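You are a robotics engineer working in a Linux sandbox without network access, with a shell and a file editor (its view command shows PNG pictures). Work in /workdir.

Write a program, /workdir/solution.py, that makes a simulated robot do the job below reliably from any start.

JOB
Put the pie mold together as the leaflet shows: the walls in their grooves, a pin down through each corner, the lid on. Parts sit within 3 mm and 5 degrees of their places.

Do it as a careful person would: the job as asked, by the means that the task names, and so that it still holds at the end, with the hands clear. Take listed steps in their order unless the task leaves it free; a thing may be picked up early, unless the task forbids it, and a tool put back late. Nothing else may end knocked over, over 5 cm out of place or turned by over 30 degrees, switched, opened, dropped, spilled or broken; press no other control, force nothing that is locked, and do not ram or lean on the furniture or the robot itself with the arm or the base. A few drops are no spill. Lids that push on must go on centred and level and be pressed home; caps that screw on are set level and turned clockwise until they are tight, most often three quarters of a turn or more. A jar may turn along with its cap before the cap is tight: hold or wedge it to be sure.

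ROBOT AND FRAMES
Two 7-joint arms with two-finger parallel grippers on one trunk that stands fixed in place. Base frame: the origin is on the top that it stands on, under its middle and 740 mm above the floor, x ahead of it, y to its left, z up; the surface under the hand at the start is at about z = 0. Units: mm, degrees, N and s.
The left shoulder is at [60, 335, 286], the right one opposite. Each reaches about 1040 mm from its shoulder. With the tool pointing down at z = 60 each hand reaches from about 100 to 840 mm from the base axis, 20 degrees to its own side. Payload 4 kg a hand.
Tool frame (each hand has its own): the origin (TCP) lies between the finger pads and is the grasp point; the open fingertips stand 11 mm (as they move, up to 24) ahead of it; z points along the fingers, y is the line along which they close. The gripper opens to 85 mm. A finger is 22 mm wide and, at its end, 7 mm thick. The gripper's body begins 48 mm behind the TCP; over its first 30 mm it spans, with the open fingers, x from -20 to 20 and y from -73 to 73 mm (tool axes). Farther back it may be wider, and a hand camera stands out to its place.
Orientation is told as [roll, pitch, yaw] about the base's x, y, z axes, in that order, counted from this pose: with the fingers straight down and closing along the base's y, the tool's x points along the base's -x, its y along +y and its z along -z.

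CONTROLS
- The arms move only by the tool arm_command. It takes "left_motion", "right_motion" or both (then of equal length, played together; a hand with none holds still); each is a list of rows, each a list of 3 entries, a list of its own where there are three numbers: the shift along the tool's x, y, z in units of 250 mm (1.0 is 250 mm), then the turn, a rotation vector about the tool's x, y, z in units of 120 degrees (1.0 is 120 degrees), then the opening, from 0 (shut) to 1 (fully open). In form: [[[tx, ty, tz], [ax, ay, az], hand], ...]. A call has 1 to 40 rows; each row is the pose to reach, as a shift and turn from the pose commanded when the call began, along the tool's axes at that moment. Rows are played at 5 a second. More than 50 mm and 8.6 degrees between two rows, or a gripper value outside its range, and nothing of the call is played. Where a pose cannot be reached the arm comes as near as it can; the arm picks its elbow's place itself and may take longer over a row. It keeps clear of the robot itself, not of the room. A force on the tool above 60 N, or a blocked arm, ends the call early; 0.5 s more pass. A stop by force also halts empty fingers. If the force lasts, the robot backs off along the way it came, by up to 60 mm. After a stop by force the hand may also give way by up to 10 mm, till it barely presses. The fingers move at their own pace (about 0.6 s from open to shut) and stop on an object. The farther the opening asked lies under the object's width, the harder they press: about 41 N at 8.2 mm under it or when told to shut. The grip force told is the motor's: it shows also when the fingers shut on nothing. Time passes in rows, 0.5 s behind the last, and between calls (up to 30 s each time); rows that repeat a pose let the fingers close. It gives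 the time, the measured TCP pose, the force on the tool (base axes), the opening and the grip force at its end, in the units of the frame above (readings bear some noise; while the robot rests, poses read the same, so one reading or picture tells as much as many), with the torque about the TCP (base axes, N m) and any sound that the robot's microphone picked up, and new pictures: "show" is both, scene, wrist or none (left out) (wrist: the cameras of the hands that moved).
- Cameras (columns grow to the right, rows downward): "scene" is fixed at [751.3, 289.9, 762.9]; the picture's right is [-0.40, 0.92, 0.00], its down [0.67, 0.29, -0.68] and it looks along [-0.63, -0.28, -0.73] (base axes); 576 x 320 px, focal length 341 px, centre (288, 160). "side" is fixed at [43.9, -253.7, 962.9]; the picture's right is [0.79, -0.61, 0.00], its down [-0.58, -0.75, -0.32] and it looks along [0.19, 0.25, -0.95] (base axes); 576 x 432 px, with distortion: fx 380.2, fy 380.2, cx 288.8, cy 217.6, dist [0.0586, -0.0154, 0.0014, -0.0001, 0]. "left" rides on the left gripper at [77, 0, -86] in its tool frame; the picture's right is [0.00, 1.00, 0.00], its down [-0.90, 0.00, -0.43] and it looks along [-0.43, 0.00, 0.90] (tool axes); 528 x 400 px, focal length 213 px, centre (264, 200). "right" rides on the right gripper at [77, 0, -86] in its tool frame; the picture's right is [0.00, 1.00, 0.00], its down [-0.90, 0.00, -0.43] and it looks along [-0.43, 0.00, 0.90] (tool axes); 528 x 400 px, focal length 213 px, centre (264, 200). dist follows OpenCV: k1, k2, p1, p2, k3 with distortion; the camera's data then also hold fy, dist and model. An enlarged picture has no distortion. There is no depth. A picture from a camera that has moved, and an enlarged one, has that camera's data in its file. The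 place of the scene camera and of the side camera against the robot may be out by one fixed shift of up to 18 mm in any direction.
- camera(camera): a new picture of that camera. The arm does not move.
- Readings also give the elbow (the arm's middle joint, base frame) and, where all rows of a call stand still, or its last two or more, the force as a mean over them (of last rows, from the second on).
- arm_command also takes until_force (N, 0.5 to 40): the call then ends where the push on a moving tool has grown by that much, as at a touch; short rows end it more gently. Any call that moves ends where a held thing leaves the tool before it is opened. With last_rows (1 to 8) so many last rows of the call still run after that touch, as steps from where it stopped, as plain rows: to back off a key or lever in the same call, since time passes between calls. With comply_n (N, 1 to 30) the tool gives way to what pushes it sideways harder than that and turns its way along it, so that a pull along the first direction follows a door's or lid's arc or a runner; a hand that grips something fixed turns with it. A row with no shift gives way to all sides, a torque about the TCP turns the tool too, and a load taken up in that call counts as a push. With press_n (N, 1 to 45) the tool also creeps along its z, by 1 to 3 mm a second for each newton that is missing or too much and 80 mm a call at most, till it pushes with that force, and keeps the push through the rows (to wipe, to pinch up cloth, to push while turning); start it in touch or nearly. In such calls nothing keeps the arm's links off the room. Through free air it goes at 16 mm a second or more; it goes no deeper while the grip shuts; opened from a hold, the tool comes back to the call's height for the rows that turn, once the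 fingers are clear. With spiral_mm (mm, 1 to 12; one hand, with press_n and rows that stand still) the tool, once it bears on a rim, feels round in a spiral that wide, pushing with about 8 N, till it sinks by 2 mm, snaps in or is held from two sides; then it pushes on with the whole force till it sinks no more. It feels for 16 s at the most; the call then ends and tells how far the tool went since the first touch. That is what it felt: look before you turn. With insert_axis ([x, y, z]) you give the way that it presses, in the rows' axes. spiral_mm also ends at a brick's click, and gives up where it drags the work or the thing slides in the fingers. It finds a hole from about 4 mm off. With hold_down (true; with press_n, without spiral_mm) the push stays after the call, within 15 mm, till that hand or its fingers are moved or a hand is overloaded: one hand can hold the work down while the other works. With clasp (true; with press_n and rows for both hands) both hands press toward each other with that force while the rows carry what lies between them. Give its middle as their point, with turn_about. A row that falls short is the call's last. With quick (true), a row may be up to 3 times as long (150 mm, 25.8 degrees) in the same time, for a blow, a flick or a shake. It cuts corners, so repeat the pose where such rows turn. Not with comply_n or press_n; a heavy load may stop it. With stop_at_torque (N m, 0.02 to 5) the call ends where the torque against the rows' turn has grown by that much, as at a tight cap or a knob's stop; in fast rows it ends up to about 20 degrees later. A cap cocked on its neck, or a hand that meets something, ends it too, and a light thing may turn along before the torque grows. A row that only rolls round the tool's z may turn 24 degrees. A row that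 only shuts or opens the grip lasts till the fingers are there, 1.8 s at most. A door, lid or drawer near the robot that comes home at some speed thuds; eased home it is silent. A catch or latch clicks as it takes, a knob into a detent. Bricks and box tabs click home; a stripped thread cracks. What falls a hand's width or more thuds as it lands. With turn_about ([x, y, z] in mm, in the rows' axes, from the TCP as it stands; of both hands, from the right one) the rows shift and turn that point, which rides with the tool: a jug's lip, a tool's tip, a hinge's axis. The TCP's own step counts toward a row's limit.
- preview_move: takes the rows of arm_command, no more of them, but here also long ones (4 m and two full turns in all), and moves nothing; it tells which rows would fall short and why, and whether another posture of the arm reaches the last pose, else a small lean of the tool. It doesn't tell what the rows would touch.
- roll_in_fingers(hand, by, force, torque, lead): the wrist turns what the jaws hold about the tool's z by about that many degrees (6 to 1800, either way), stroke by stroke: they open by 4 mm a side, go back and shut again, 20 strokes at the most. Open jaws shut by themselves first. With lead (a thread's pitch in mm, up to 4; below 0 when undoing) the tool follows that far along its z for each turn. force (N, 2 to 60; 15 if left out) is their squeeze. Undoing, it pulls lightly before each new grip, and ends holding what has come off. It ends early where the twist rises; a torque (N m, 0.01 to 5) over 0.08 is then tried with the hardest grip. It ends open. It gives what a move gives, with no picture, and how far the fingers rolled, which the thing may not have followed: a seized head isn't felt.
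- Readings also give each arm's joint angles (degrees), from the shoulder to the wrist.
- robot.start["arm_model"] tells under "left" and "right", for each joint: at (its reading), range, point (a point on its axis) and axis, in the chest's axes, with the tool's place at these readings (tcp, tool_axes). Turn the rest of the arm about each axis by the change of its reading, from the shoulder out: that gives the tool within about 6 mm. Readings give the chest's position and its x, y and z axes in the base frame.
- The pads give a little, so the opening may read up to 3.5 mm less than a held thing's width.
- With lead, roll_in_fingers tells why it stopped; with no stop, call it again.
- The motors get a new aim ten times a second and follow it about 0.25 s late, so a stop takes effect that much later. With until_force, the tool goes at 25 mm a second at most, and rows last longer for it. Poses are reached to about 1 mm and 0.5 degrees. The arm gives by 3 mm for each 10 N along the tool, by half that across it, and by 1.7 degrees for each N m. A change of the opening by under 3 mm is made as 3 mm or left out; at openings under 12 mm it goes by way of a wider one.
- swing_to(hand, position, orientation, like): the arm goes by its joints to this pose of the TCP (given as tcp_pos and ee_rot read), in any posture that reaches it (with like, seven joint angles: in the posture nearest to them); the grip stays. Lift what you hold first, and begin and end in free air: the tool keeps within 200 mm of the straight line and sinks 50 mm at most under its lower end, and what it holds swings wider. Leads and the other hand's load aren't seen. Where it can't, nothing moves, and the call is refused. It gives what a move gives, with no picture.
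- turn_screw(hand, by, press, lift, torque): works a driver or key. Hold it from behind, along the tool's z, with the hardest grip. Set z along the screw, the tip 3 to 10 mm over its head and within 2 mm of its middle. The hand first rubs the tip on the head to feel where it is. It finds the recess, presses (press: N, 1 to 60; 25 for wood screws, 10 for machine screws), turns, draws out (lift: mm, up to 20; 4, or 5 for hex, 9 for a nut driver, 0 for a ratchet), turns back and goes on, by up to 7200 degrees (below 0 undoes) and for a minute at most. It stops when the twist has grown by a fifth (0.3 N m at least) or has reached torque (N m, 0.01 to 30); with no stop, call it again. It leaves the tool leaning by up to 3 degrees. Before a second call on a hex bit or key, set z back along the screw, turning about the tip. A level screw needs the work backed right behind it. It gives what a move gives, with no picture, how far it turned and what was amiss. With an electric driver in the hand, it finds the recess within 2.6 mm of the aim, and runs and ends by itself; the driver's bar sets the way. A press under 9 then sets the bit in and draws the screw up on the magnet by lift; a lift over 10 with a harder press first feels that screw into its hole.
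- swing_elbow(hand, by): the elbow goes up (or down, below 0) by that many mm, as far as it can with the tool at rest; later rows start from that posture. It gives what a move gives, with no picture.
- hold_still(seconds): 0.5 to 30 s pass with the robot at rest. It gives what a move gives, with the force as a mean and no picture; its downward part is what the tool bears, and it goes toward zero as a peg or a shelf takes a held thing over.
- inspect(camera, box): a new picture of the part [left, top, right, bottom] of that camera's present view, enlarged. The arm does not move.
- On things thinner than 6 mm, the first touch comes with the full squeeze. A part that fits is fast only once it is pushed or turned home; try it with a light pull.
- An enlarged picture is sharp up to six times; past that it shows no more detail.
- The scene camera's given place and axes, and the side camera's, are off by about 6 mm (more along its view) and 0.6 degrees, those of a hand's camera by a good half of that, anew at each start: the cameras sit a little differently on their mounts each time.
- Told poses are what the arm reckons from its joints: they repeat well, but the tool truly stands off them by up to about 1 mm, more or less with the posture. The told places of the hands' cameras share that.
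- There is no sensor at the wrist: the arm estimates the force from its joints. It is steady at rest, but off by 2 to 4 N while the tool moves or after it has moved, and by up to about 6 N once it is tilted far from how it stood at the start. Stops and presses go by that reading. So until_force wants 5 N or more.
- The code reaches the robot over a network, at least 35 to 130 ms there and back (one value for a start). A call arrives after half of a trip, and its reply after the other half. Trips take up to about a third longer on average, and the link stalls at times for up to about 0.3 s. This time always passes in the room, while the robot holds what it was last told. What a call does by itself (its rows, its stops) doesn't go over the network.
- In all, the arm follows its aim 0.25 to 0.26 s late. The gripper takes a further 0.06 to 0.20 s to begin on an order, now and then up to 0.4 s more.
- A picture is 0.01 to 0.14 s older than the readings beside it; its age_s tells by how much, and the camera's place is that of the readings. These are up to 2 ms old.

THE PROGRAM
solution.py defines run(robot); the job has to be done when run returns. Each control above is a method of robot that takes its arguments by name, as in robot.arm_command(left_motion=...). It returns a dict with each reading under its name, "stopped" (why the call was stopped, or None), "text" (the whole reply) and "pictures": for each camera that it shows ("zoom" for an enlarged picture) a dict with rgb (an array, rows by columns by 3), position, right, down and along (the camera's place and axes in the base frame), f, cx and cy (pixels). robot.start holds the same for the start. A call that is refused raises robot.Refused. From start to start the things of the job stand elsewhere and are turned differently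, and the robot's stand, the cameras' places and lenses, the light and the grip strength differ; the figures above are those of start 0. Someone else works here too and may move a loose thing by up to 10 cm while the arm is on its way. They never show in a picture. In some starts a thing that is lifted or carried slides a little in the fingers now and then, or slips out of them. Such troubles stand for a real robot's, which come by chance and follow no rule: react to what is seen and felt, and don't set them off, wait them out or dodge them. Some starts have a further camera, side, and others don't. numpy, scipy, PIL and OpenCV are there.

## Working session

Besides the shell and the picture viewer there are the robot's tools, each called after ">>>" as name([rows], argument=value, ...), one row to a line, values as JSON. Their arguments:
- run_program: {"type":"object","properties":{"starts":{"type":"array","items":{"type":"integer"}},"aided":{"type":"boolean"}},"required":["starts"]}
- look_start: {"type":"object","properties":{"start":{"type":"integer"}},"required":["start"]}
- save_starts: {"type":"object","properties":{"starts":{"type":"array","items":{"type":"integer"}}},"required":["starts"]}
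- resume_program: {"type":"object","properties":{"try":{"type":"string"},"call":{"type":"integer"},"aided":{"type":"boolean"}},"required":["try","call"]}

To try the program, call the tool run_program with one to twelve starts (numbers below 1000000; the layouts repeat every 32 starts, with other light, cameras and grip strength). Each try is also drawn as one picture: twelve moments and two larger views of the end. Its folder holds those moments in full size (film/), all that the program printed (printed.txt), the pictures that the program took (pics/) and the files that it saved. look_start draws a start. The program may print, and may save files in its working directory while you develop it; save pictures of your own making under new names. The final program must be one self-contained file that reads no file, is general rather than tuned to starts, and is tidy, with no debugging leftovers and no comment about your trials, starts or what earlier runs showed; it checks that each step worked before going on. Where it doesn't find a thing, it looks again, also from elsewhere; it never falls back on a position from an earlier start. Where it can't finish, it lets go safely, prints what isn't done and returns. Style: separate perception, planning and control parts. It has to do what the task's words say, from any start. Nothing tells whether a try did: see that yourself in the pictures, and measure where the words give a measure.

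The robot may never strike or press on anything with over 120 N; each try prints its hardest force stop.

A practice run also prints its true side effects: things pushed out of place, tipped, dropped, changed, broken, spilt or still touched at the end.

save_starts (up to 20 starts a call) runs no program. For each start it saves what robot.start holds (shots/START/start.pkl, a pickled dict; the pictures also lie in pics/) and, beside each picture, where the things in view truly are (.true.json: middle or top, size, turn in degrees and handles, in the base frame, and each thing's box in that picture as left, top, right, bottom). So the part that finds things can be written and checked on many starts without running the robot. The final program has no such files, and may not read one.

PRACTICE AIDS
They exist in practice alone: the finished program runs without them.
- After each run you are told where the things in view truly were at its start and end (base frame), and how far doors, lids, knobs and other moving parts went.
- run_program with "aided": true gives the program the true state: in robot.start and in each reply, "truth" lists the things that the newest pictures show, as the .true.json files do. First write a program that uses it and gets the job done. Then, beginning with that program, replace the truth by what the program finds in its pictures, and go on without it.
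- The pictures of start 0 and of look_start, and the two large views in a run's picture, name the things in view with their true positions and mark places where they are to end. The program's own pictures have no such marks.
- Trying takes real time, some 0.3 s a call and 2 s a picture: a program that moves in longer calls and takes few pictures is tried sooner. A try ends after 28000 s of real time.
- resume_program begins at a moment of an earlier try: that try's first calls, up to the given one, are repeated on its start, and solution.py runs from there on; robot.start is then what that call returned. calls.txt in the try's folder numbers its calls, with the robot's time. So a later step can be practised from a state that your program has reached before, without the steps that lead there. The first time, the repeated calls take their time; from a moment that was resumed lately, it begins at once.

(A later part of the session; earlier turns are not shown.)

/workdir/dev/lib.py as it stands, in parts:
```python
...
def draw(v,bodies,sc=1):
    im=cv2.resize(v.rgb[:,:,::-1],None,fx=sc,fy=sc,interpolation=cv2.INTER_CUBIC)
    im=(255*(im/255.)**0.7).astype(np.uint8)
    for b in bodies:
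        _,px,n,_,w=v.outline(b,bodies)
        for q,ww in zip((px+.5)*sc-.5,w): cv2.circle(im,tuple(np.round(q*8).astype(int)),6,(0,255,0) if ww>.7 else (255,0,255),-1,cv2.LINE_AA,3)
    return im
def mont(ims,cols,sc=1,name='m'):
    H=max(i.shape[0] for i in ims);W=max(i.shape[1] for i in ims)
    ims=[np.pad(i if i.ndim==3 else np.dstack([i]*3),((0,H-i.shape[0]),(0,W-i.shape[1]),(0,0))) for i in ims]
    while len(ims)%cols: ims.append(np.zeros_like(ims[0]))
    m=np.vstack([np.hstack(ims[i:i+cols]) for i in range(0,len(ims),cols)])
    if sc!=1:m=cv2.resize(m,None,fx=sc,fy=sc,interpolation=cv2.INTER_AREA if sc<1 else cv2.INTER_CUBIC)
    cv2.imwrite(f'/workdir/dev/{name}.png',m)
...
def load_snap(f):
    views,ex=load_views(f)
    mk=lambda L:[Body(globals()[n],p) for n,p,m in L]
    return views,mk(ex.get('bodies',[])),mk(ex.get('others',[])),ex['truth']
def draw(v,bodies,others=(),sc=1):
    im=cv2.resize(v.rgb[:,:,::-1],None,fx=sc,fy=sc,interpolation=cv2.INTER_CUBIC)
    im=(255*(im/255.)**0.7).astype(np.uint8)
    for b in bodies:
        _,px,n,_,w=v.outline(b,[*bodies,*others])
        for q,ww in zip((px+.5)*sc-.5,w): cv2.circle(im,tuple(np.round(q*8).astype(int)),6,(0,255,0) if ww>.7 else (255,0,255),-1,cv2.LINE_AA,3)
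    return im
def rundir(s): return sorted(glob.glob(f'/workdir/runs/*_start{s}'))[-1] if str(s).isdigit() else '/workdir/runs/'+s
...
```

View /workdir/runs/031_start148/film.png

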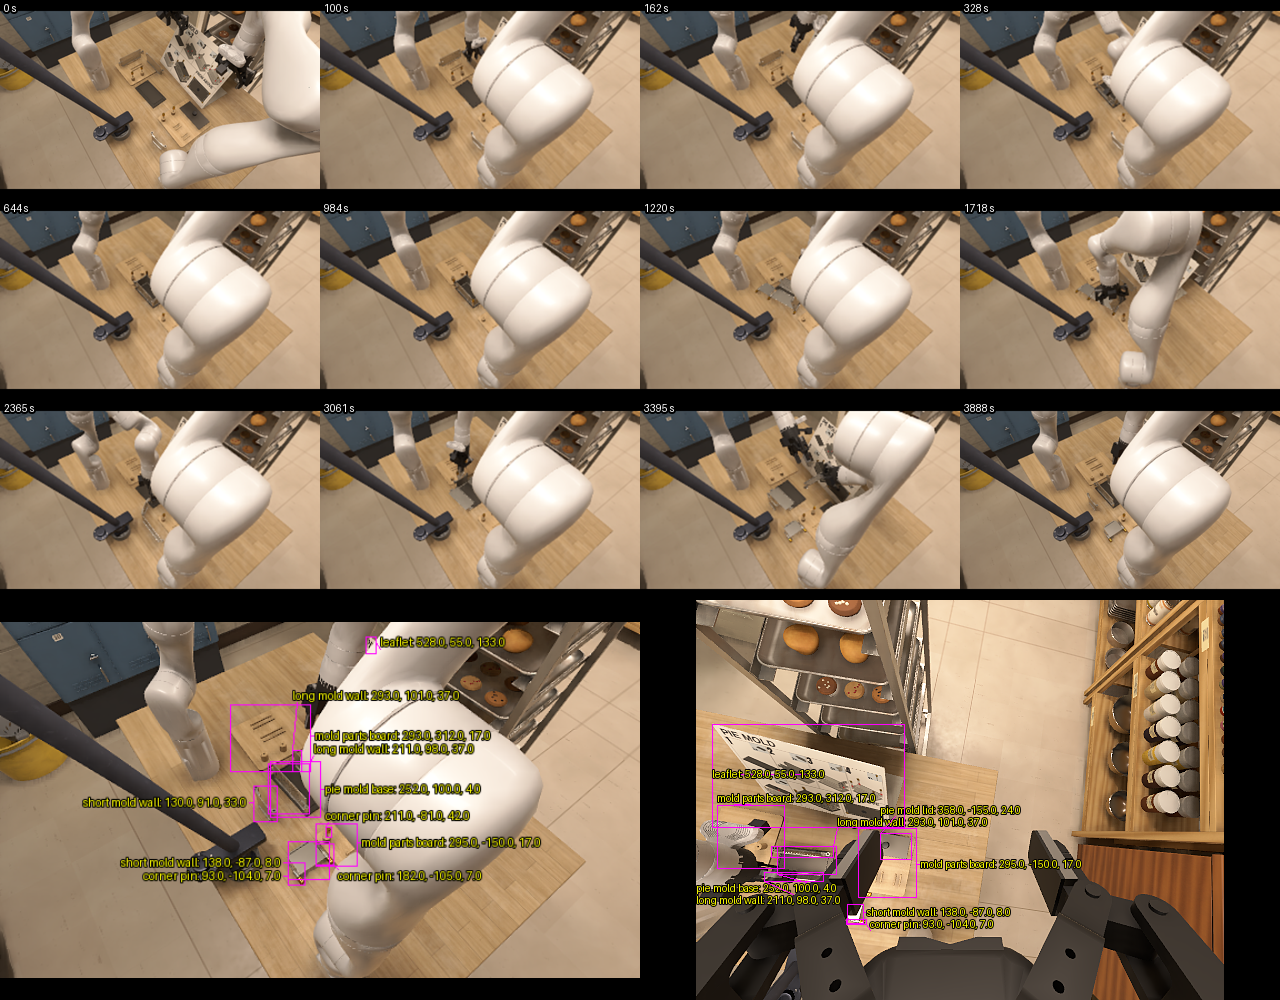

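```bash
cd /workdir; awk '$1>=720 && $1<=760' runs/031_start148/log.txt | sed -E 's/ +/ /g' | cut -c1-220; sed -n 724,760p runs/031_start148/calls.txt | cut -c1-160; cat dev/lib.py
```

```text
 722 237 travel left 7 [301. 136. 170.] [ 31. 22. -7. 110. 1. 64. -9.] 
 724 238 refresh pin 1.00 [290.8 16.9 11.6] yaw=-157.4 lean=98.6 <[ 0.8 -0.1 -0.4] 0 t101>
 724 238 snap 57 refresh
 724 238 mounts [ 75.1 2.93 -88.81] [ 78.22 -1.68 -86.79]
 724 240 fit pin 1.00 [290.8 16.9 11.6] yaw=-157.4 lean=98.6 <[ 0.8 -0.1 -0.4] 0 t101> right 21.0
 729 240 travel right 7 [388. -99. 126.] [ 22. 23. -3. 118. -22. 34. 83.] 
 733 241 travel right 15 [266. 80. 143.] [ 52. 32. -17. 98. 11. 52. 107.] 
 735 241 refresh pin 1.00 [290.5 16.7 13.1] yaw=-157.5 lean=100.6 <[ 0.5 -0.3 1.1] 0 t101>
 735 241 snap 59 refresh
 737 243 travel right 9 [379. 47. 105.] [ 32. 64. -25. 53. 4. 98. 148.] 
 739 243 hover pin 0.63 [290.5 17. 16.4] yaw=-158.6 lean=106.7 <[0.5 0. 4.4] 0 t101>
 739 243 snap 60 hover
 739 243 final pin 0.71 [290. 16.7 12.7] yaw=-157.0 lean=102.1 <[ 0. -0.3 0.7] 0 t101>
 742 244 feel False [ 0.9 -0. 1. ] [-1.4 2.5 -0.1]
 744 244 grip right 13.2 [-1.9 1.3 -1.1]
 746 244 load pin 0.39 [289.9 17. 12.7] yaw=-157.0 lean=102.1 <[-0.1 -0. 0.7] 0 t100> [-0.3 0.3 0.1 -0. -0.1 0.1]
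 751 244 travel right 53 [302. -3. 189.] [ 11. 35. 1. 141. -95. 65. -5.] 
 754 244 load held 0.65 slid [('0.65', '-0.2'), ('0.60', '-2.6'), ('0.60', '-3.8'), ('0.49', '-8.7')]
 754 244 load pin 0.65 [300.3 18.6 153.4] yaw=92.9 lean=0.1 <[ 0.3 -1.4 -0.6] 0 t4> [-0.1 0.2 0.2 -0.1 -0.1 0.2]
 754 244 point 1.6 -0.1 0.33 second 0.32
 754 244 snap 61 point
 756 245 mold 0.13 base 0.00 [250.4 98.8 4. ] yaw=96.8 lean=0.2 <[-1.6 -1.2 0. ] 4 t0>
 756 245 snap 62 sight
 756 245 SETBACK the mold is not where it was 
724 1028.0 s inspect
725 1032.4 s arm_command
726 1035.6 s swing_to
727 1039.3 s swing_to
728 1039.4 s preview_move
729 1041.4 s arm_command
730 1042.4 s hold_still
731 1042.5 s inspect
732 1042.7 s preview_move
733 1046.3 s arm_command
734 1047.4 s hold_still
735 1047.5 s inspect
736 1050.1 s preview_move
737 1052.5 s arm_command
738 1053.6 s hold_still
739 1053.7 s inspect
740 1055.9 s arm_command
741 1057.5 s arm_command
742 1061.1 s arm_command
743 1061.9 s arm_command
744 1064.0 s arm_command
745 1065.1 s hold_still
746 1065.2 s inspect
747 1066.7 s arm_command
748 1066.9 s preview_move
749 1071.5 s arm_command
750 1075.7 s arm_command
751 1079.3 s arm_command
752 1080.4 s hold_still
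753 1080.5 s inspect
754 1080.5 s inspect
755 1082.0 s hold_still
756 1082.1 s inspect
757 1083.6 s arm_command
758 1085.2 s arm_command
759 1090.1 s swing_to
760 1098.2 s swing_to
import os
os.environ['OMP_NUM_THREADS']='1';os.environ['OPENBLAS_NUM_THREADS']='1'
import pickle,glob,sys,re,time,json
for f in sorted(glob.glob('/workdir/src/[0-8]*.py')): exec(compile(open(f).read(),f,'exec'))
np.set_printoptions(suppress=True,precision=2,linewidth=170)
def load_views(f,cal=False):
    d=pickle.load(open(f,'rb'))
    shots=[Shot(s['told'],[Body(hand_shape(round(2*abs(h[1])) if len(h)==2 else h[2]),h[0]) for h in s['hand']]) for s in d['shots']]
    views=[View(dict(rgb=cv2.imdecode(v['png'],1),f=v['f'],cx=v['cx'],cy=v['cy']),shots[v['shot']]) for v in d['views']]
    if cal:
        for m in set(s['mount'] for s in d['shots']):
            own=[sh for sh,s in zip(shots,d['shots']) if s['mount']==m];Es=[]
            for sh in own[:3]:
                v=min((v for v in views if v.shot is sh),key=lambda v:v.focal);h=sh.hand;sh.hand=[]
                Es.append(twist_between(np.eye(4),camera_error([v],h[0].pose)));sh.hand=h
            for sh in own: sh.pose=sh.pose@twisted(np.eye(4),np.median(Es,0))
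    return views,d['extra']
def draw(v,bodies,sc=1):
    im=cv2.resize(v.rgb[:,:,::-1],None,fx=sc,fy=sc,interpolation=cv2.INTER_CUBIC)
    im=(255*(im/255.)**0.7).astype(np.uint8)
    for b in bodies:
        _,px,n,_,w=v.outline(b,bodies)
        for q,ww in zip((px+.5)*sc-.5,w): cv2.circle(im,tuple(np.round(q*8).astype(int)),6,(0,255,0) if ww>.7 else (255,0,255),-1,cv2.LINE_AA,3)
    return im
def mont(ims,cols,sc=1,name='m'):
    H=max(i.shape[0] for i in ims);W=max(i.shape[1] for i in ims)
    ims=[np.pad(i if i.ndim==3 else np.dstack([i]*3),((0,H-i.shape[0]),(0,W-i.shape[1]),(0,0))) for i in ims]
    while len(ims)%cols: ims.append(np.zeros_like(ims[0]))
    m=np.vstack([np.hstack(ims[i:i+cols]) for i in range(0,len(ims),cols)])
    if sc!=1:m=cv2.resize(m,None,fx=sc,fy=sc,interpolation=cv2.INTER_AREA if sc<1 else cv2.INTER_CUBIC)
    cv2.imwrite(f'/workdir/dev/{name}.png',m)
KINDS={'pie mold base':BASE,'long mold wall':LONG_WALL,'short mold wall':SHORT_WALL,'pie mold lid':LID,'corner pin':PIN,'leaflet':LEAFLET}
TAG={BASE:'base',LONG_WALL:'long',SHORT_WALL:'short',LID:'lid',PIN:'pin',LEAFLET:'leaf'}
SURVEYS=(2,3,5,7,9,12,17,18,19,25,28,31)
FIXED=[Body(ARM_FOOT,pose((60,330,0))),Body(ARM_FOOT,pose((60,-330,0))),Body(TRUNK,pose())]
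def true_centre(t):
    c=np.array(t['centre'],float)
    if t['name']=='leaflet': c=c+turn(Z,t['yaw'])@[0,-19,0]
    return c
def nearest_truth(T,b):
    ts=[t for t in T if KINDS.get(t['name']) is b.shape]
    if not ts: return None,999
    t=min(ts,key=lambda t:np.linalg.norm(true_centre(t)-b.centre))
    return t,np.linalg.norm(true_centre(t)-b.centre)
def descr(b):
    return '%s c=%s yaw=%.1f tilt=%.1f'%(TAG[b.shape],np.round(b.centre,1),heading(b.pose[:3,0]),angle_between(b.pose[:3,2],Z))
def log(*a): print(*a)
def snap(*a): pass
def load_snap(f):
    views,ex=load_views(f)
    mk=lambda L:[Body(globals()[n],p) for n,p,m in L]
    return views,mk(ex.get('bodies',[])),mk(ex.get('others',[])),ex['truth']
def draw(v,bodies,others=(),sc=1):
    im=cv2.resize(v.rgb[:,:,::-1],None,fx=sc,fy=sc,interpolation=cv2.INTER_CUBIC)
    im=(255*(im/255.)**0.7).astype(np.uint8)
    for b in bodies:
        _,px,n,_,w=v.outline(b,[*bodies,*others])
        for q,ww in zip((px+.5)*sc-.5,w): cv2.circle(im,tuple(np.round(q*8).astype(int)),6,(0,255,0) if ww>.7 else (255,0,255),-1,cv2.LINE_AA,3)
    return im
def rundir(s): return sorted(glob.glob(f'/workdir/runs/*_start{s}'))[-1] if str(s).isdigit() else '/workdir/runs/'+s
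class FakeRobot:
    Refused=KeyError
    def __init__(s,n): s.start=pickle.load(open(f'/workdir/shots/{n}/start.pkl','rb'))
def fake_job(n,dumpfile=None):
    job=Job(FakeRobot(n))
    if dumpfile:
        ex=pickle.load(open(dumpfile,'rb'))['extra'];t=job.table
        for nm,p,m in ex['bodies']:
            b=Body(globals()[nm],p);b.match=m
            if nm=='LEAFLET': t.leaflet=b
            elif nm=='BASE': t.base=b
            elif nm=='SOCKET': t.sockets.append(b)
            elif b.shape in NAMES:
                pl=[q for q in PLACES if q.shape is b.shape and gap(t.nearest_goal(q,b),b.pose)[0]<6]
                if pl: t.placed[pl[0]]=b
                else: t.loose.append(b)
    return job
def state_job(run,call):
    import types
    g=globals();sv={k:g[k] for k in ('log','snap','descr','TAG')}
    exec(open('/workdir/src/90_dev.py').read(),g);g.update(sv)
    d=rundir(run);job=Job(FakeRobot(int(d.split('start')[-1])%32))
    st=load_state(open(d+'/state_%04d.z'%call,'rb').read())
    job.table.__dict__.update(st['table'])
    for a,s in zip(job.arms,st['arms']): a.__dict__.update(s)
    return job,st['truth']
def dump(*a): pass
def keep(*a): pass
def pic_view(run,n):
    d=json.load(open(rundir(run)+'/pics/%03d_zoom.json'%n));d['rgb']=cv2.imread(rundir(run)+'/pics/%03d_zoom.png'%n)[:,:,::-1]
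    return View(d,Shot(View.told_pose(d)))
```

```bash
cd /workdir; ls runs/031_start148 | head -30; cat > dev/q.py <<'E'
exec(open('/workdir/dev/lib.py').read())
run=sys.argv[1];ims=[]
for n in sys.argv[2:]:
    f=glob.glob(rundir(run)+'/snap*%03d*'%int(n))+glob.glob(rundir(run)+'/*_%03d_*.pkl'%int(n))
    views,b,o,T=load_snap(f[0])
    for v in views: ims.append(draw(v,b,o))
mont(ims,min(3,len(ims)))
E
ls runs/031_start148 | grep -E "06[0-2]"; cat src/90_dev.py
```

```text
001_survey.pkl
002_refresh.pkl
003_hover.pkl
004_sight.pkl
005_sight.pkl
006_sight.pkl
007_inspect.pkl
008_refresh.pkl
009_hover.pkl
010_sight.pkl
011_sight.pkl
012_sight.pkl
013_inspect.pkl
014_refresh.pkl
015_hover.pkl
016_sight.pkl
017_sight.pkl
018_sight.pkl
019_sight.pkl
020_sight.pkl
021_sight.pkl
022_inspect.pkl
023_refresh.pkl
024_hover.pkl
025_sight.pkl
026_sight.pkl
027_sight.pkl
028_sight.pkl
029_sight.pkl
030_sight.pkl
060_hover.pkl
061_point.pkl
062_sight.pkl
state_0628.z
import pickle, time
np.set_printoptions(suppress=True,precision=2,linewidth=200)
TAG={BASE:'base',LONG_WALL:'long',SHORT_WALL:'short',LID:'lid',PIN:'pin',LEAFLET:'leaf'}
TRUE={BASE:'pie mold base',LONG_WALL:'long mold wall',SHORT_WALL:'short mold wall',LID:'pie mold lid',PIN:'corner pin',LEAFLET:'leaflet'}
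DEV=dict(n=0,truth=[],calls=0,file=None,t0=time.process_time())
def dev_start(robot):
    for side in ('left','right'):
        if side not in robot.start['pictures']: robot.start['pictures'][side]=robot.camera(camera=side)['pictures'][side]
    DEV.update(n=0,truth=robot.start.get('truth') or [],calls=0,file=open('log.txt','w'))
    for name in ('arm_command','hold_still','swing_to','inspect','preview_move','swing_elbow','camera'):
        def wrap(f):
            def g(**k):
                r=f(**k);DEV['calls']+=1
                for t in r.get('truth') or []:
                    same=[o for o in DEV['truth'] if o['name']==t['name']]
                    DEV['truth']=[o for o in DEV['truth'] if not(o['name']==t['name'] and np.linalg.norm(np.array(o['centre'])-t['centre'])<25)]+[t]
                return r
            return g
        try: setattr(robot,name,wrap(getattr(robot,name)))
        except Exception as e: print('wrap',e)
def log(*a):
    if DEV['file']: print('%4d %3.0f'%(DEV['calls'],time.process_time()-DEV['t0']),*a,file=DEV['file'],flush=True)
def descr(b):
    s='%s %.2f %s yaw=%.1f lean=%.1f'%(TAG[b.shape],b.match,np.round(b.centre,1),heading(b.pose[:3,0]),b.lean)
    ts=[t for t in DEV['truth'] if t['name']==TRUE[b.shape]]
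    if ts and b.shape is not LEAFLET:
        t=min(ts,key=lambda t:np.linalg.norm(b.centre-t['centre']))
        dy=(heading(b.pose[:3,0])-t['yaw'])%360-180
        if b.shape in (BASE,LID): dy=(dy+90)%180-90
        s+=' <%s %.0f t%d>'%(np.round(b.centre-t['centre'],1),0 if b.shape is PIN else dy,t['tilt'])
    return s
def pack(views):
    shots=list(dict.fromkeys(v.shot for v in views))
    return dict(shots=[dict(told=s.pose,hand=[(b.pose,0,round(-2*b.shape.high[5][1])) for b in s.hand[:1]]) for s in shots],
      views=[dict(png=cv2.imencode('.png',v.rgb)[1],f=v.focal,cx=v.middle[0]+.5,cy=v.middle[1]+.5,shot=shots.index(v.shot)) for v in views])
SHAPES={v:k for k,v in globals().items() if isinstance(v,Shape)}
def packb(bodies): return [(SHAPES.get(b.shape),b.pose,b.match) for b in bodies if b.shape in SHAPES]
def dump(name,views,job):
    DEV['n']+=1
    pickle.dump(dict(pack(views),extra=dict(truth=DEV['truth'],bodies=packb(job.table.bodies()))),open('%03d_%s.pkl'%(DEV['n'],name),'wb'))
    log('mounts',*[a.camera[:3,3] for a in job.arms])
def snap(name,views,bodies,others):
    DEV['n']+=1
    pickle.dump(dict(pack(views),extra=dict(truth=DEV['truth'],bodies=packb(bodies),others=packb([o for o in others if o not in bodies]))),open('%03d_%s.pkl'%(DEV['n'],name),'wb'))
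    log('   snap',DEV['n'],name)

import io, base64, zlib
RESUME=None
class _P(pickle.Pickler):
    def persistent_id(self,o):
        if isinstance(o,Shape): return ('S',SHAPES[o])
        if isinstance(o,Place): return ('P',PLACES.index(o))
        if isinstance(o,type) and o.__name__ in ('Body','Grasp'): return ('S',o.__name__)
class _U(pickle.Unpickler):
    def persistent_load(self,p): return globals()[p[1]] if p[0]=='S' else PLACES[p[1]]
def _flat(o):
    if isinstance(o,(Body,Grasp)): return ('OBJ',type(o).__name__,_flat(o.__dict__))
    if isinstance(o,dict): return {k:_flat(v) for k,v in o.items()}
    if isinstance(o,list): return [_flat(v) for v in o]
    return o
def _unflat(o):
    if isinstance(o,tuple) and len(o)==3 and isinstance(o[0],str) and o[0]=='OBJ':
        x=object.__new__(globals()[o[1]]);x.__dict__.update(_unflat(o[2]));return x
    if isinstance(o,dict): return {k:_unflat(v) for k,v in o.items()}
    if isinstance(o,list): return [_unflat(v) for v in o]
    return o
def keep(job):
    st=dict(table=job.table.__dict__,arms=[{k:v for k,v in a.__dict__.items() if k not in ('robot','chain')} for a in job.arms],calls=DEV['calls'],truth=DEV['truth'])
    for a in st['arms']: a['reading']={k:v for k,v in a['reading'].items() if k not in ('pictures','truth')}
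    f=io.BytesIO();_P(f).dump(_flat(st))
    open('state_%04d.z'%DEV['calls'],'wb').write(zlib.compress(f.getvalue()))
def load_state(raw): return _unflat(_U(io.BytesIO(zlib.decompress(raw))).load())
def dev_restore(job):
    if not RESUME: return False
    st=load_state(base64.b64decode(RESUME))
    job.table.__dict__.update(st['table'])
    for a,s in zip(job.arms,st['arms']): a.__dict__.update(s)
    DEV['calls']=st['calls']+2;DEV['truth']=st['truth']
    job.work();job.finish()
    return True
```

```bash
cd /workdir; python dev/q.py 031_start148 60 61 62
```

```text
Traceback (most recent call last):
  File "/workdir/dev/q.py", line 5, in <module>
    views,b,o,T=load_snap(f[0])
                          ~^^^
IndexError: list index out of range
```

View /workdir/dev/m.png

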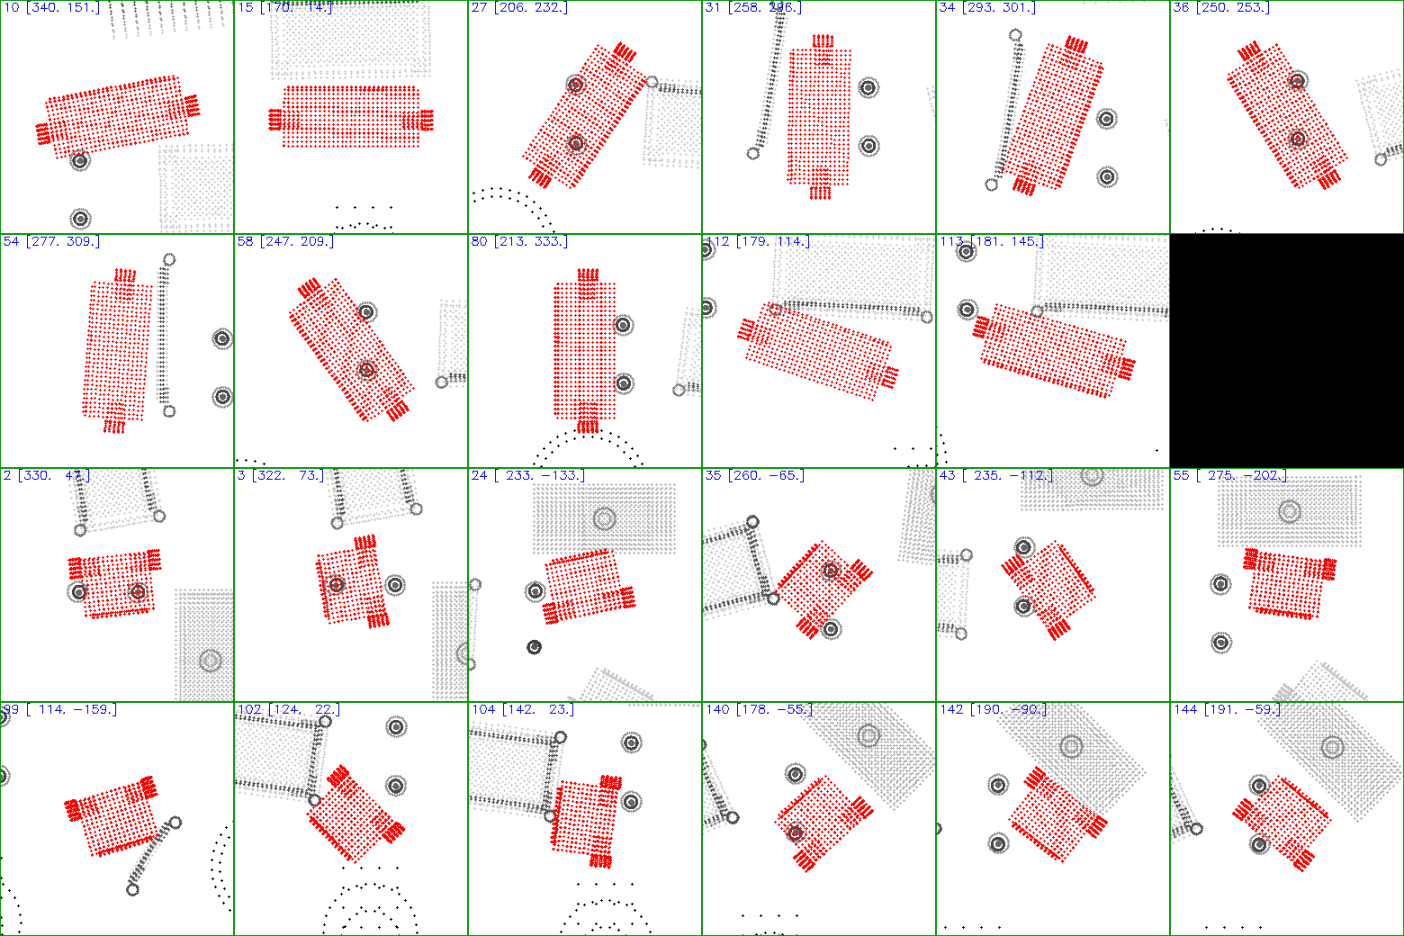

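```bash
cd /workdir; cat > dev/q.py <<'E'
exec(open('/workdir/dev/lib.py').read())
run=sys.argv[1];ims=[]
for n in sys.argv[2:]:
    f=glob.glob(rundir(run)+'/%03d_*.pkl'%int(n))
    views,b,o,T=load_snap(f[0])
    for v in views: ims.append(draw(v,b,o))
mont(ims,min(3,len(ims)))
E
python dev/q.py 031_start148 60 61 62
```

```text
(no output)
```

View /workdir/dev/m.png

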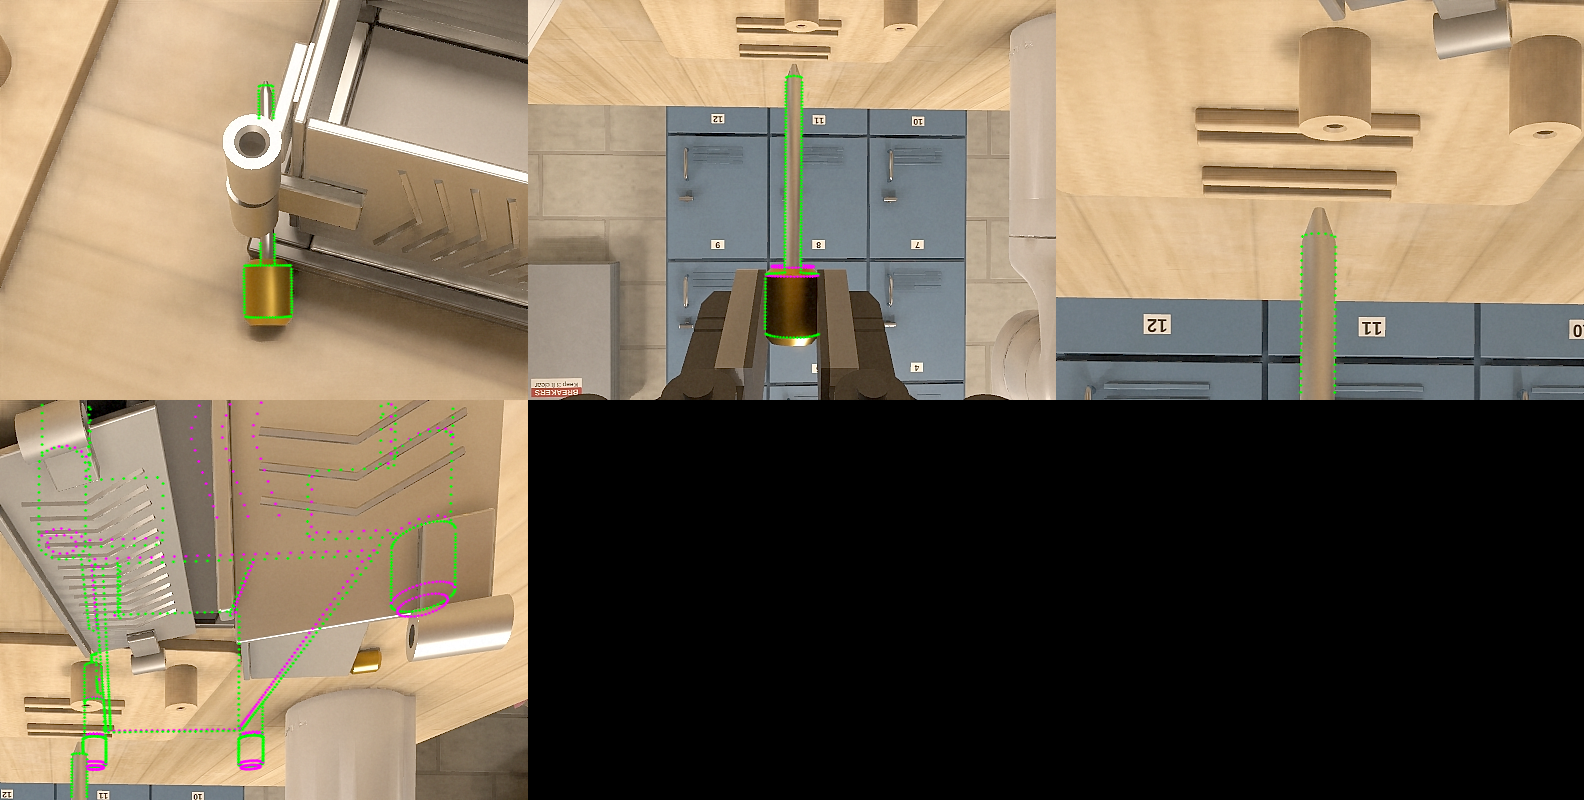

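```bash
cd /workdir; W=170 dev/L 141 | grep -E "fit|set down|SETBACK|DROP|drag|search mold|stopped" | sed -E 's/np.float64//; s/array//' | cut -c1-150 | head -70; echo; grep -E "stopped" runs/031_start148/log.txt | awk '{print}' | sed -E 's/ +/ /g' | grep -v "until_force\|touch" | cut -c1-220 | head
```

```text
60 search mold [((0.5949319684149965), ([209.22, 37.72, 4.3]))]
60 fit long 0.50 [271.6 395.1 30.8] yaw=-166.5 lean=0.6 <[-0.4 -0.9 -2.2] 0 t0> left 2.7
129 fit long 0.52 [245. 253.3 40.5] yaw=179.9 lean=0.6 <[0. -0.7 -0.5] -0 t0> right 3.2
196 fit short 0.52 [226.6 -232.8 42.8] yaw=109.5 lean=1.0 <[-1.4 -0.8 1.8] 1 t0> left 2.9
288 fit short 0.59 [62.6 -212.3 35.5] yaw=78.2 lean=1.3 <[-0.4 -0.3 2.5] 0 t0> left 6.5
310 DROP short left [139.4 -39.2 169.9]
366 search mold [((0.6444056267080169), ([208.92, 38.35, 36.12]))]
375 fit short 0.52 [38.4 -143.8 8.2] yaw=-112.9 lean=91.3 <[-0.6 -0.8 0.2] -1 t94> left 5.4
494 fit pin 0.76 [241.2 190.3 42.1] yaw=-0.1 lean=1.7 <[0.2 -0.7 0.1] 0 t2> right 5.9
547 fit pin 0.77 [225. -128.7 42.1] yaw=-0.0 lean=1.1 <[-1. 0.3 0.1] 0 t2> right 6.2
600 fit pin 0.80 [176.6 190.1 42.1] yaw=-0.1 lean=0.5 <[0.6 -0.9 0.1] 0 t2> right 6.4
620 DROP pin right [179.4 195. 117.7]
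677 search mold [((0.6216027386187822), ([209.32, 36.76, 43.87]))]
686 fit pin 0.75 [176.3 190.6 42.2] yaw=-0.1 lean=3.8 <[0.3 -0.4 0.2] 0 t5> right 6.5
714 DROP pin right [166.5 135.3 180.3]
770 search mold [((0.5586092624551323), ([209.81, 36.99, 43.5]))]
788 fit pin 1.00 [184.9 147.1 14.] yaw=68.9 lean=88.7 <[-0.1 0.1 -1.] 0 t90> right 34.2
812 set down at [330. -64. 7.] 179.60119829932438
825 fit pin 0.83 [161.4 -129.1 42.2] yaw=0.2 lean=1.3 <[0.4 -0.1 0.2] 0 t2> left 7.2
844 SETBACK a corner pin is not where it seemed 
899 search mold [((0.35153545121475516), ([208.16, 36.61, 41.75]))]
1030 search mold [((0.6643370481777743), ([208.13, 36.72, 3.78]))]
1039 fit long 0.69 [127.6 34.9 10.1] yaw=90.9 lean=90.2 <[-0.4 -0.1 0.1] -0 t90> right 14.3
1127 fit long 0.51 [359.4 -121.1 9.6] yaw=-67.5 lean=91.5 <[-0.6 -0.1 -0.4] 0 t90> right 10.5
1238 SETBACK a part of the mold has gone from its place 
1292 search mold [((0.5542338220288385), ([206.47, 37.03, 35.11]))]
1332 search mold [((0.5863871224199877), ([206.68, 37.01, 34.72]))]
1367 fit pin 1.00 [165.2 -48.8 57.7] yaw=0.1 lean=0.2 <[0.2 0.2 -0.3] 0 t0> left 23.0
1400 SETBACK a corner pin does not go into a socket 
1455 search mold [((0.6203023178624542), ([206.62, 36.63, 34.61]))]
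1488 search mold [((0.6165643377107454), ([206.63, 36.67, 34.63]))]
1535 fit short 0.76 [209.6 -50.3 40.9] yaw=173.0 lean=0.4 <[0.6 -0.3 -0.1] -0 t0> left 16.0
1557 set down at [130. -106. 0.] 180.0
1568 fit long 0.65 [286.8 38.7 9.3] yaw=-84.4 lean=89.9 <[-0.2 -0.3 -0.7] -0 t90> left 17.9
1639 SETBACK a long wall does not go in 
1693 search mold [((0.6095637372220117), ([206.76, 36.62, 35.96]))]
1717 search mold [((0.5863871229316954), ([206.76, 37.02, 35.76]))]
1745 set down at [306. 50. 0.] -90.00000000000003
1757 fit short 0.41 [168.5 38.2 41.5] yaw=-88.1 lean=173.8 <[-39.5 -79.8 4.5] -89 t0> right 16.1
1787 SETBACK the fingers missed a short wall 
1843 search mold [((0.5843763746397962), ([204.57, 36.99, 35.54]))]
1859 search mold [((0.5966707927119949), ([204.57, 36.97, 35.59]))]
1869 fit long 0.61 [310.8 50. 34.3] yaw=-90.0 lean=0.0 <[-0.2 -0. 1.3] -0 t0> left 1.3
1933 fit short 0.59 [130. -110.7 35.4] yaw=179.7 lean=1.0 <[1. -0.7 2.4] -0 t0> left 2.0
2018 fit short 0.35 [424. 180.4 31.7] yaw=-85.2 lean=25.5 <[216. 62.4 -5.3] -86 t0> right 8.7
2033 SETBACK a short wall has moved 
2088 search mold [((0.6400618682332213), ([205.39, 37.56, 35.63]))]
2111 search mold [((0.6396186241065407), ([205.39, 37.54, 35.66]))]
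2121 SETBACK no short wall is in sight 
2175 search mold [((0.6505321015913091), ([205.22, 37.42, 35.91]))]
2190 search mold [((0.6505321015913091), ([205.22, 37.42, 35.91]))]
2200 fit short 0.34 [463.8 142.3 30.9] yaw=-172.1 lean=5.0 <[114.8 187.3 -50.1] 31 t102> left 200.0
2216 SETBACK a short wall is not where it seemed 
2270 search mold [((0.6052289817989928), ([205.17, 37.33, 35.13]))]
2286 search mold [((0.6047094728218463), ([205.18, 37.34, 35.14]))]
2312 SETBACK no short wall is in sight 
2366 search mold [((0.6401323100242284), ([205.05, 36.68, 35.33]))]
2389 search mold [((0.6401323100242284), ([205.05, 36.68, 35.33]))]
2416 fit short 0.49 [168.3 -4.6 36.2] yaw=89.5 lean=3.0 <[-39.7 37.4 -0.8] -93 t0> right 200.0
2424 fit short 0.62 [207.1 -42.7 37.] yaw=-178.4 lean=0.7 <[-0.9 -0.7 0.] -0 t0> right 16.1
2444 set down at [314. 50. 0.] 89.99999999999999
2455 fit long 0.68 [245.6 39. 36.1] yaw=-88.4 lean=0.5 <[-0.4 -0. -0.9] -0 t0> right 1.8
2475 set down at [210. -86. 0.] 180.0
2477 DROP long right [209.8 -85.6 169.4]

 96 72 stopped left stopped in row 14 (left hand): the force on the tool changed by as much as was asked; the commanded pose now lies on the row's line, as far along as the tool got [276.2 101.3 69.1] [-0.1 0.5 0.1]
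 97 72 stopped left stopped in row 6 (left hand): the force on the tool changed by as much as was asked; the commanded pose now lies on the row's line, as far along as the tool got [276.2 101.3 69.2] [ 0.7 -0.3 -0.9]
 110 73 stopped left stopped in row 10 (left hand): the force on the tool changed by as much as was asked; the commanded pose now lies on the row's line, as far along as the tool got [288.1 102.5 65.1] [-0.1 1. 0.3]
 111 73 stopped left stopped in row 4 (left hand): the force on the tool changed by as much as was asked; the commanded pose now lies on the row's line, as far along as the tool got [287.6 102.5 65.2] [0.2 0.5 0.6]
 136 75 stopped right out of reach [401.8 366.4 204.7] [-2.6 1.3 -0.9]
 167 82 stopped left stopped in row 14 (left hand): the force on the tool changed by as much as was asked; the commanded pose now lies on the row's line, as far along as the tool got [228.5 94.5 68.7] [-0.9 -1.6 2.7]
 168 82 stopped left stopped in row 6 (left hand): the force on the tool changed by as much as was asked; the commanded pose now lies on the row's line, as far along as the tool got [228.4 94.7 68.7] [-1.3 -1.3 2.7]
 181 82 stopped left stopped in row 11 (left hand): the force on the tool changed by as much as was asked; the commanded pose now lies on the row's line, as far along as the tool got [216.6 94.8 64.9] [-0.6 -0.9 2.2]
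 182 82 stopped left stopped in row 4 (left hand): the force on the tool changed by as much as was asked; the commanded pose now lies on the row's line, as far along as the tool got [216.6 94.7 64.8] [-0.4 -0.4 1.8]
 254 99 stopped left stopped in row 13 (left hand): the force on the tool changed by as much as was asked; the commanded pose now lies on the row's line, as far along as the tool got [255.7 20.4 69. ] [-1.5 1.3 0.5]
```

```bash
cd /workdir; awk '$1>=786 && $1<=846' runs/031_start141/log.txt | sed -E 's/ +/ /g; s/stopped in row.*got//' | cut -c1-200; grep -n -iE "force stop|hardest" runs/031_start148/*.txt | head; grep -E "stopped" runs/031_start148/log.txt | grep -v "as much as was asked" | sed -E 's/ +/ /g' | cut -c1-260
```

```text
 786 220 travel left 16 [204. 261. 164.] [ 60. 5. 36. 136. -2. 55. 8.] 
 788 220 refresh pin 1.00 [184.9 147.1 14. ] yaw=68.9 lean=88.7 <[-0.1 0.1 -1. ] 0 t90>
 788 220 snap 56 refresh
 788 221 mounts [ 75.6 -2.11 -89.47] [ 73.07 2.72 -88.41]
 788 223 fit pin 1.00 [184.9 147.1 14. ] yaw=68.9 lean=88.7 <[-0.1 0.1 -1. ] 0 t90> right 34.2
 793 223 travel right 15 [328. 75. 128.] [ 38. 33. -13. 100. -10. 43. 78.] 
 797 223 travel right 12 [144. 180. 145.] [ 70. 38. -19. 85. 14. 59. 89.] 
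 799 223 refresh pin 0.88 [184.6 146.3 15.2] yaw=-169.1 lean=90.3 <[-0.4 -0.7 0.2] 0 t90>
 799 223 snap 58 refresh
 802 225 travel right 21 [209. 193. 122.] [ 75. 62. 11. 44. -12. 100. -5.] 
 804 225 hover pin 0.78 [184.9 146.6 14.8] yaw=-158.1 lean=90.5 <[-0.1 -0.4 -0.2] 0 t90>
 804 225 snap 59 hover
 804 225 final pin 0.78 [184.7 146.4 15.1] yaw=-142.3 lean=90.9 <[-0.3 -0.6 0.1] 0 t90>
 807 226 feel False [-0.1 0. 0. ] [-1.2 0.7 0.8]
 809 226 grip right 3.9 [-1.1 0.8 0. ]
 811 226 load pin 0.71 [184.8 146.7 15.1] yaw=-146.6 lean=90.9 <[-0.2 -0.3 0.1] 0 t90> [ 0.6 -0.1 0. 0. 0. 0. ]
 812 270 set down at [330. -64. 7.] 179.60119829932438
 814 270 travel right 9 [330. -19. 136.] [65. 40. 11. 88. 7. 74. 31.] 
 816 270 load held 0.59 slid [('0.59', '-0.1'), ('0.58', '-0.2'), ('0.25', '-8.0')]
 816 270 load pin 0.59 [329.4 -30.3 114.3] yaw=-155.6 lean=90.2 <[-0.6 -0.3 0.3] 0 t89> [0.6 0.1 0.1 0.1 0. 0.1]
 818 270 stopped right  [329.9 -18.1 96.4] [ 0. -1. 1.]
 820 270 feel False [-0.3 0.4 0.4] [-2.2 1.4 3.1]
 821 270 stopped right  [330.2 -18.1 39.6] [-2.1 -0.8 1.4]
 822 270 stopped right  [330.1 -17.8 39.6] [-2.1 -0.9 1.2]
 822 270 feel True [ 0.1 0.8 16.3] [-2.1 -0.9 1.2]
 825 275 fit pin 0.83 [ 161.4 -129.1 42.2] yaw=0.2 lean=1.3 <[ 0.4 -0.1 0.2] 0 t2> left 7.2
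 830 275 travel left 11 [ 109. -121. 174.] [ 65. 30. -28. 96. 16. 58. 52.] 
 834 276 travel left 11 [281. -56. 158.] [ 40. 23. -18. 113. -2. 33. 36.] 
 836 276 refresh pin 0.00 [ 159.3 -136.7 41.9] yaw=0.4 lean=1.3 <[-1.7 -7.7 -0.1] 0 t2>
 836 276 snap 60 refresh
 838 276 travel left 7 [ 198. -138. 158.] [ 48. 30. -26. 101. 2. 41. 49.] 
 842 276 travel left 4 [177. -40. 158.] [ 38. 20. -31. 119. -3. 34. 56.] 
 844 277 refresh pin 0.00 [ 160.9 -136.4 41.9] yaw=0.4 lean=1.2 <[-0.1 -7.4 -0.1] 0 t2>
 844 277 snap 61 refresh
 844 277 SETBACK a corner pin is not where it seemed 
 136 75 stopped right out of reach [401.8 366.4 204.7] [-2.6 1.3 -0.9]
 453 166 SETBACK the left arm was stopped: the held thing left the tool 
 652 220 SETBACK the right arm was stopped: the held thing left the tool 
1070 371 stopped left stopped in row 4 (left hand): the force on the tool passed its limit at 84 N (the readings are from after the stop); the commanded pose is now the measured one [232. 2.7 105.8] [0.5 0.5 7.4]
1070 371 SETBACK the left arm was stopped: stopped in row 4 (left hand): the force on the tool passed its limit at 84 N (the readings are from after the stop); the commanded pose is now the measured one 
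2227 950 SETBACK the right arm was stopped: the held thing left the tool 
```

```bash
cd /workdir; python dev/q.py 031_start141 58 59 60 61; ls runs/031_start141/film; sed -n 810,846p runs/031_start141/calls.txt | tr '\n' ';'
```

```text
00_0s.png
01_102s.png
02_160s.png
03_323s.png
04_616s.png
05_960s.png
06_1193s.png
07_1632s.png
08_2249s.png
09_2958s.png
10_3310s.png
11_3788s.png
810 1161.5 s hold_still;811 1161.6 s inspect;812 1163.2 s arm_command;813 1193.3 s preview_move;814 1195.7 s arm_command;815 1196.7 s hold_still;816 1196.8 s inspect;817 1197.8 s arm_command;818 1200.5 s arm_command;819 1203.1 s arm_command;820 1205.4 s arm_command;821 1207.7 s arm_command;822 1209.4 s arm_command;823 1211.3 s arm_command;824 1212.7 s arm_command;825 1214.0 s arm_command;826 1220.4 s arm_command;827 1224.0 s swing_to;828 1228.2 s swing_to;829 1228.3 s preview_move;830 1231.2 s arm_command;831 1232.2 s hold_still;832 1232.3 s inspect;833 1232.5 s preview_move;834 1235.2 s arm_command;835 1236.3 s hold_still;836 1236.3 s inspect;837 1236.8 s preview_move;838 1238.7 s arm_command;839 1239.8 s hold_still;840 1239.8 s inspect;841 1240.0 s preview_move;842 1241.3 s arm_command;843 1242.4 s hold_still;844 1242.5 s inspect;845 1244.2 s arm_command;846 1245.4 s arm_command;
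```

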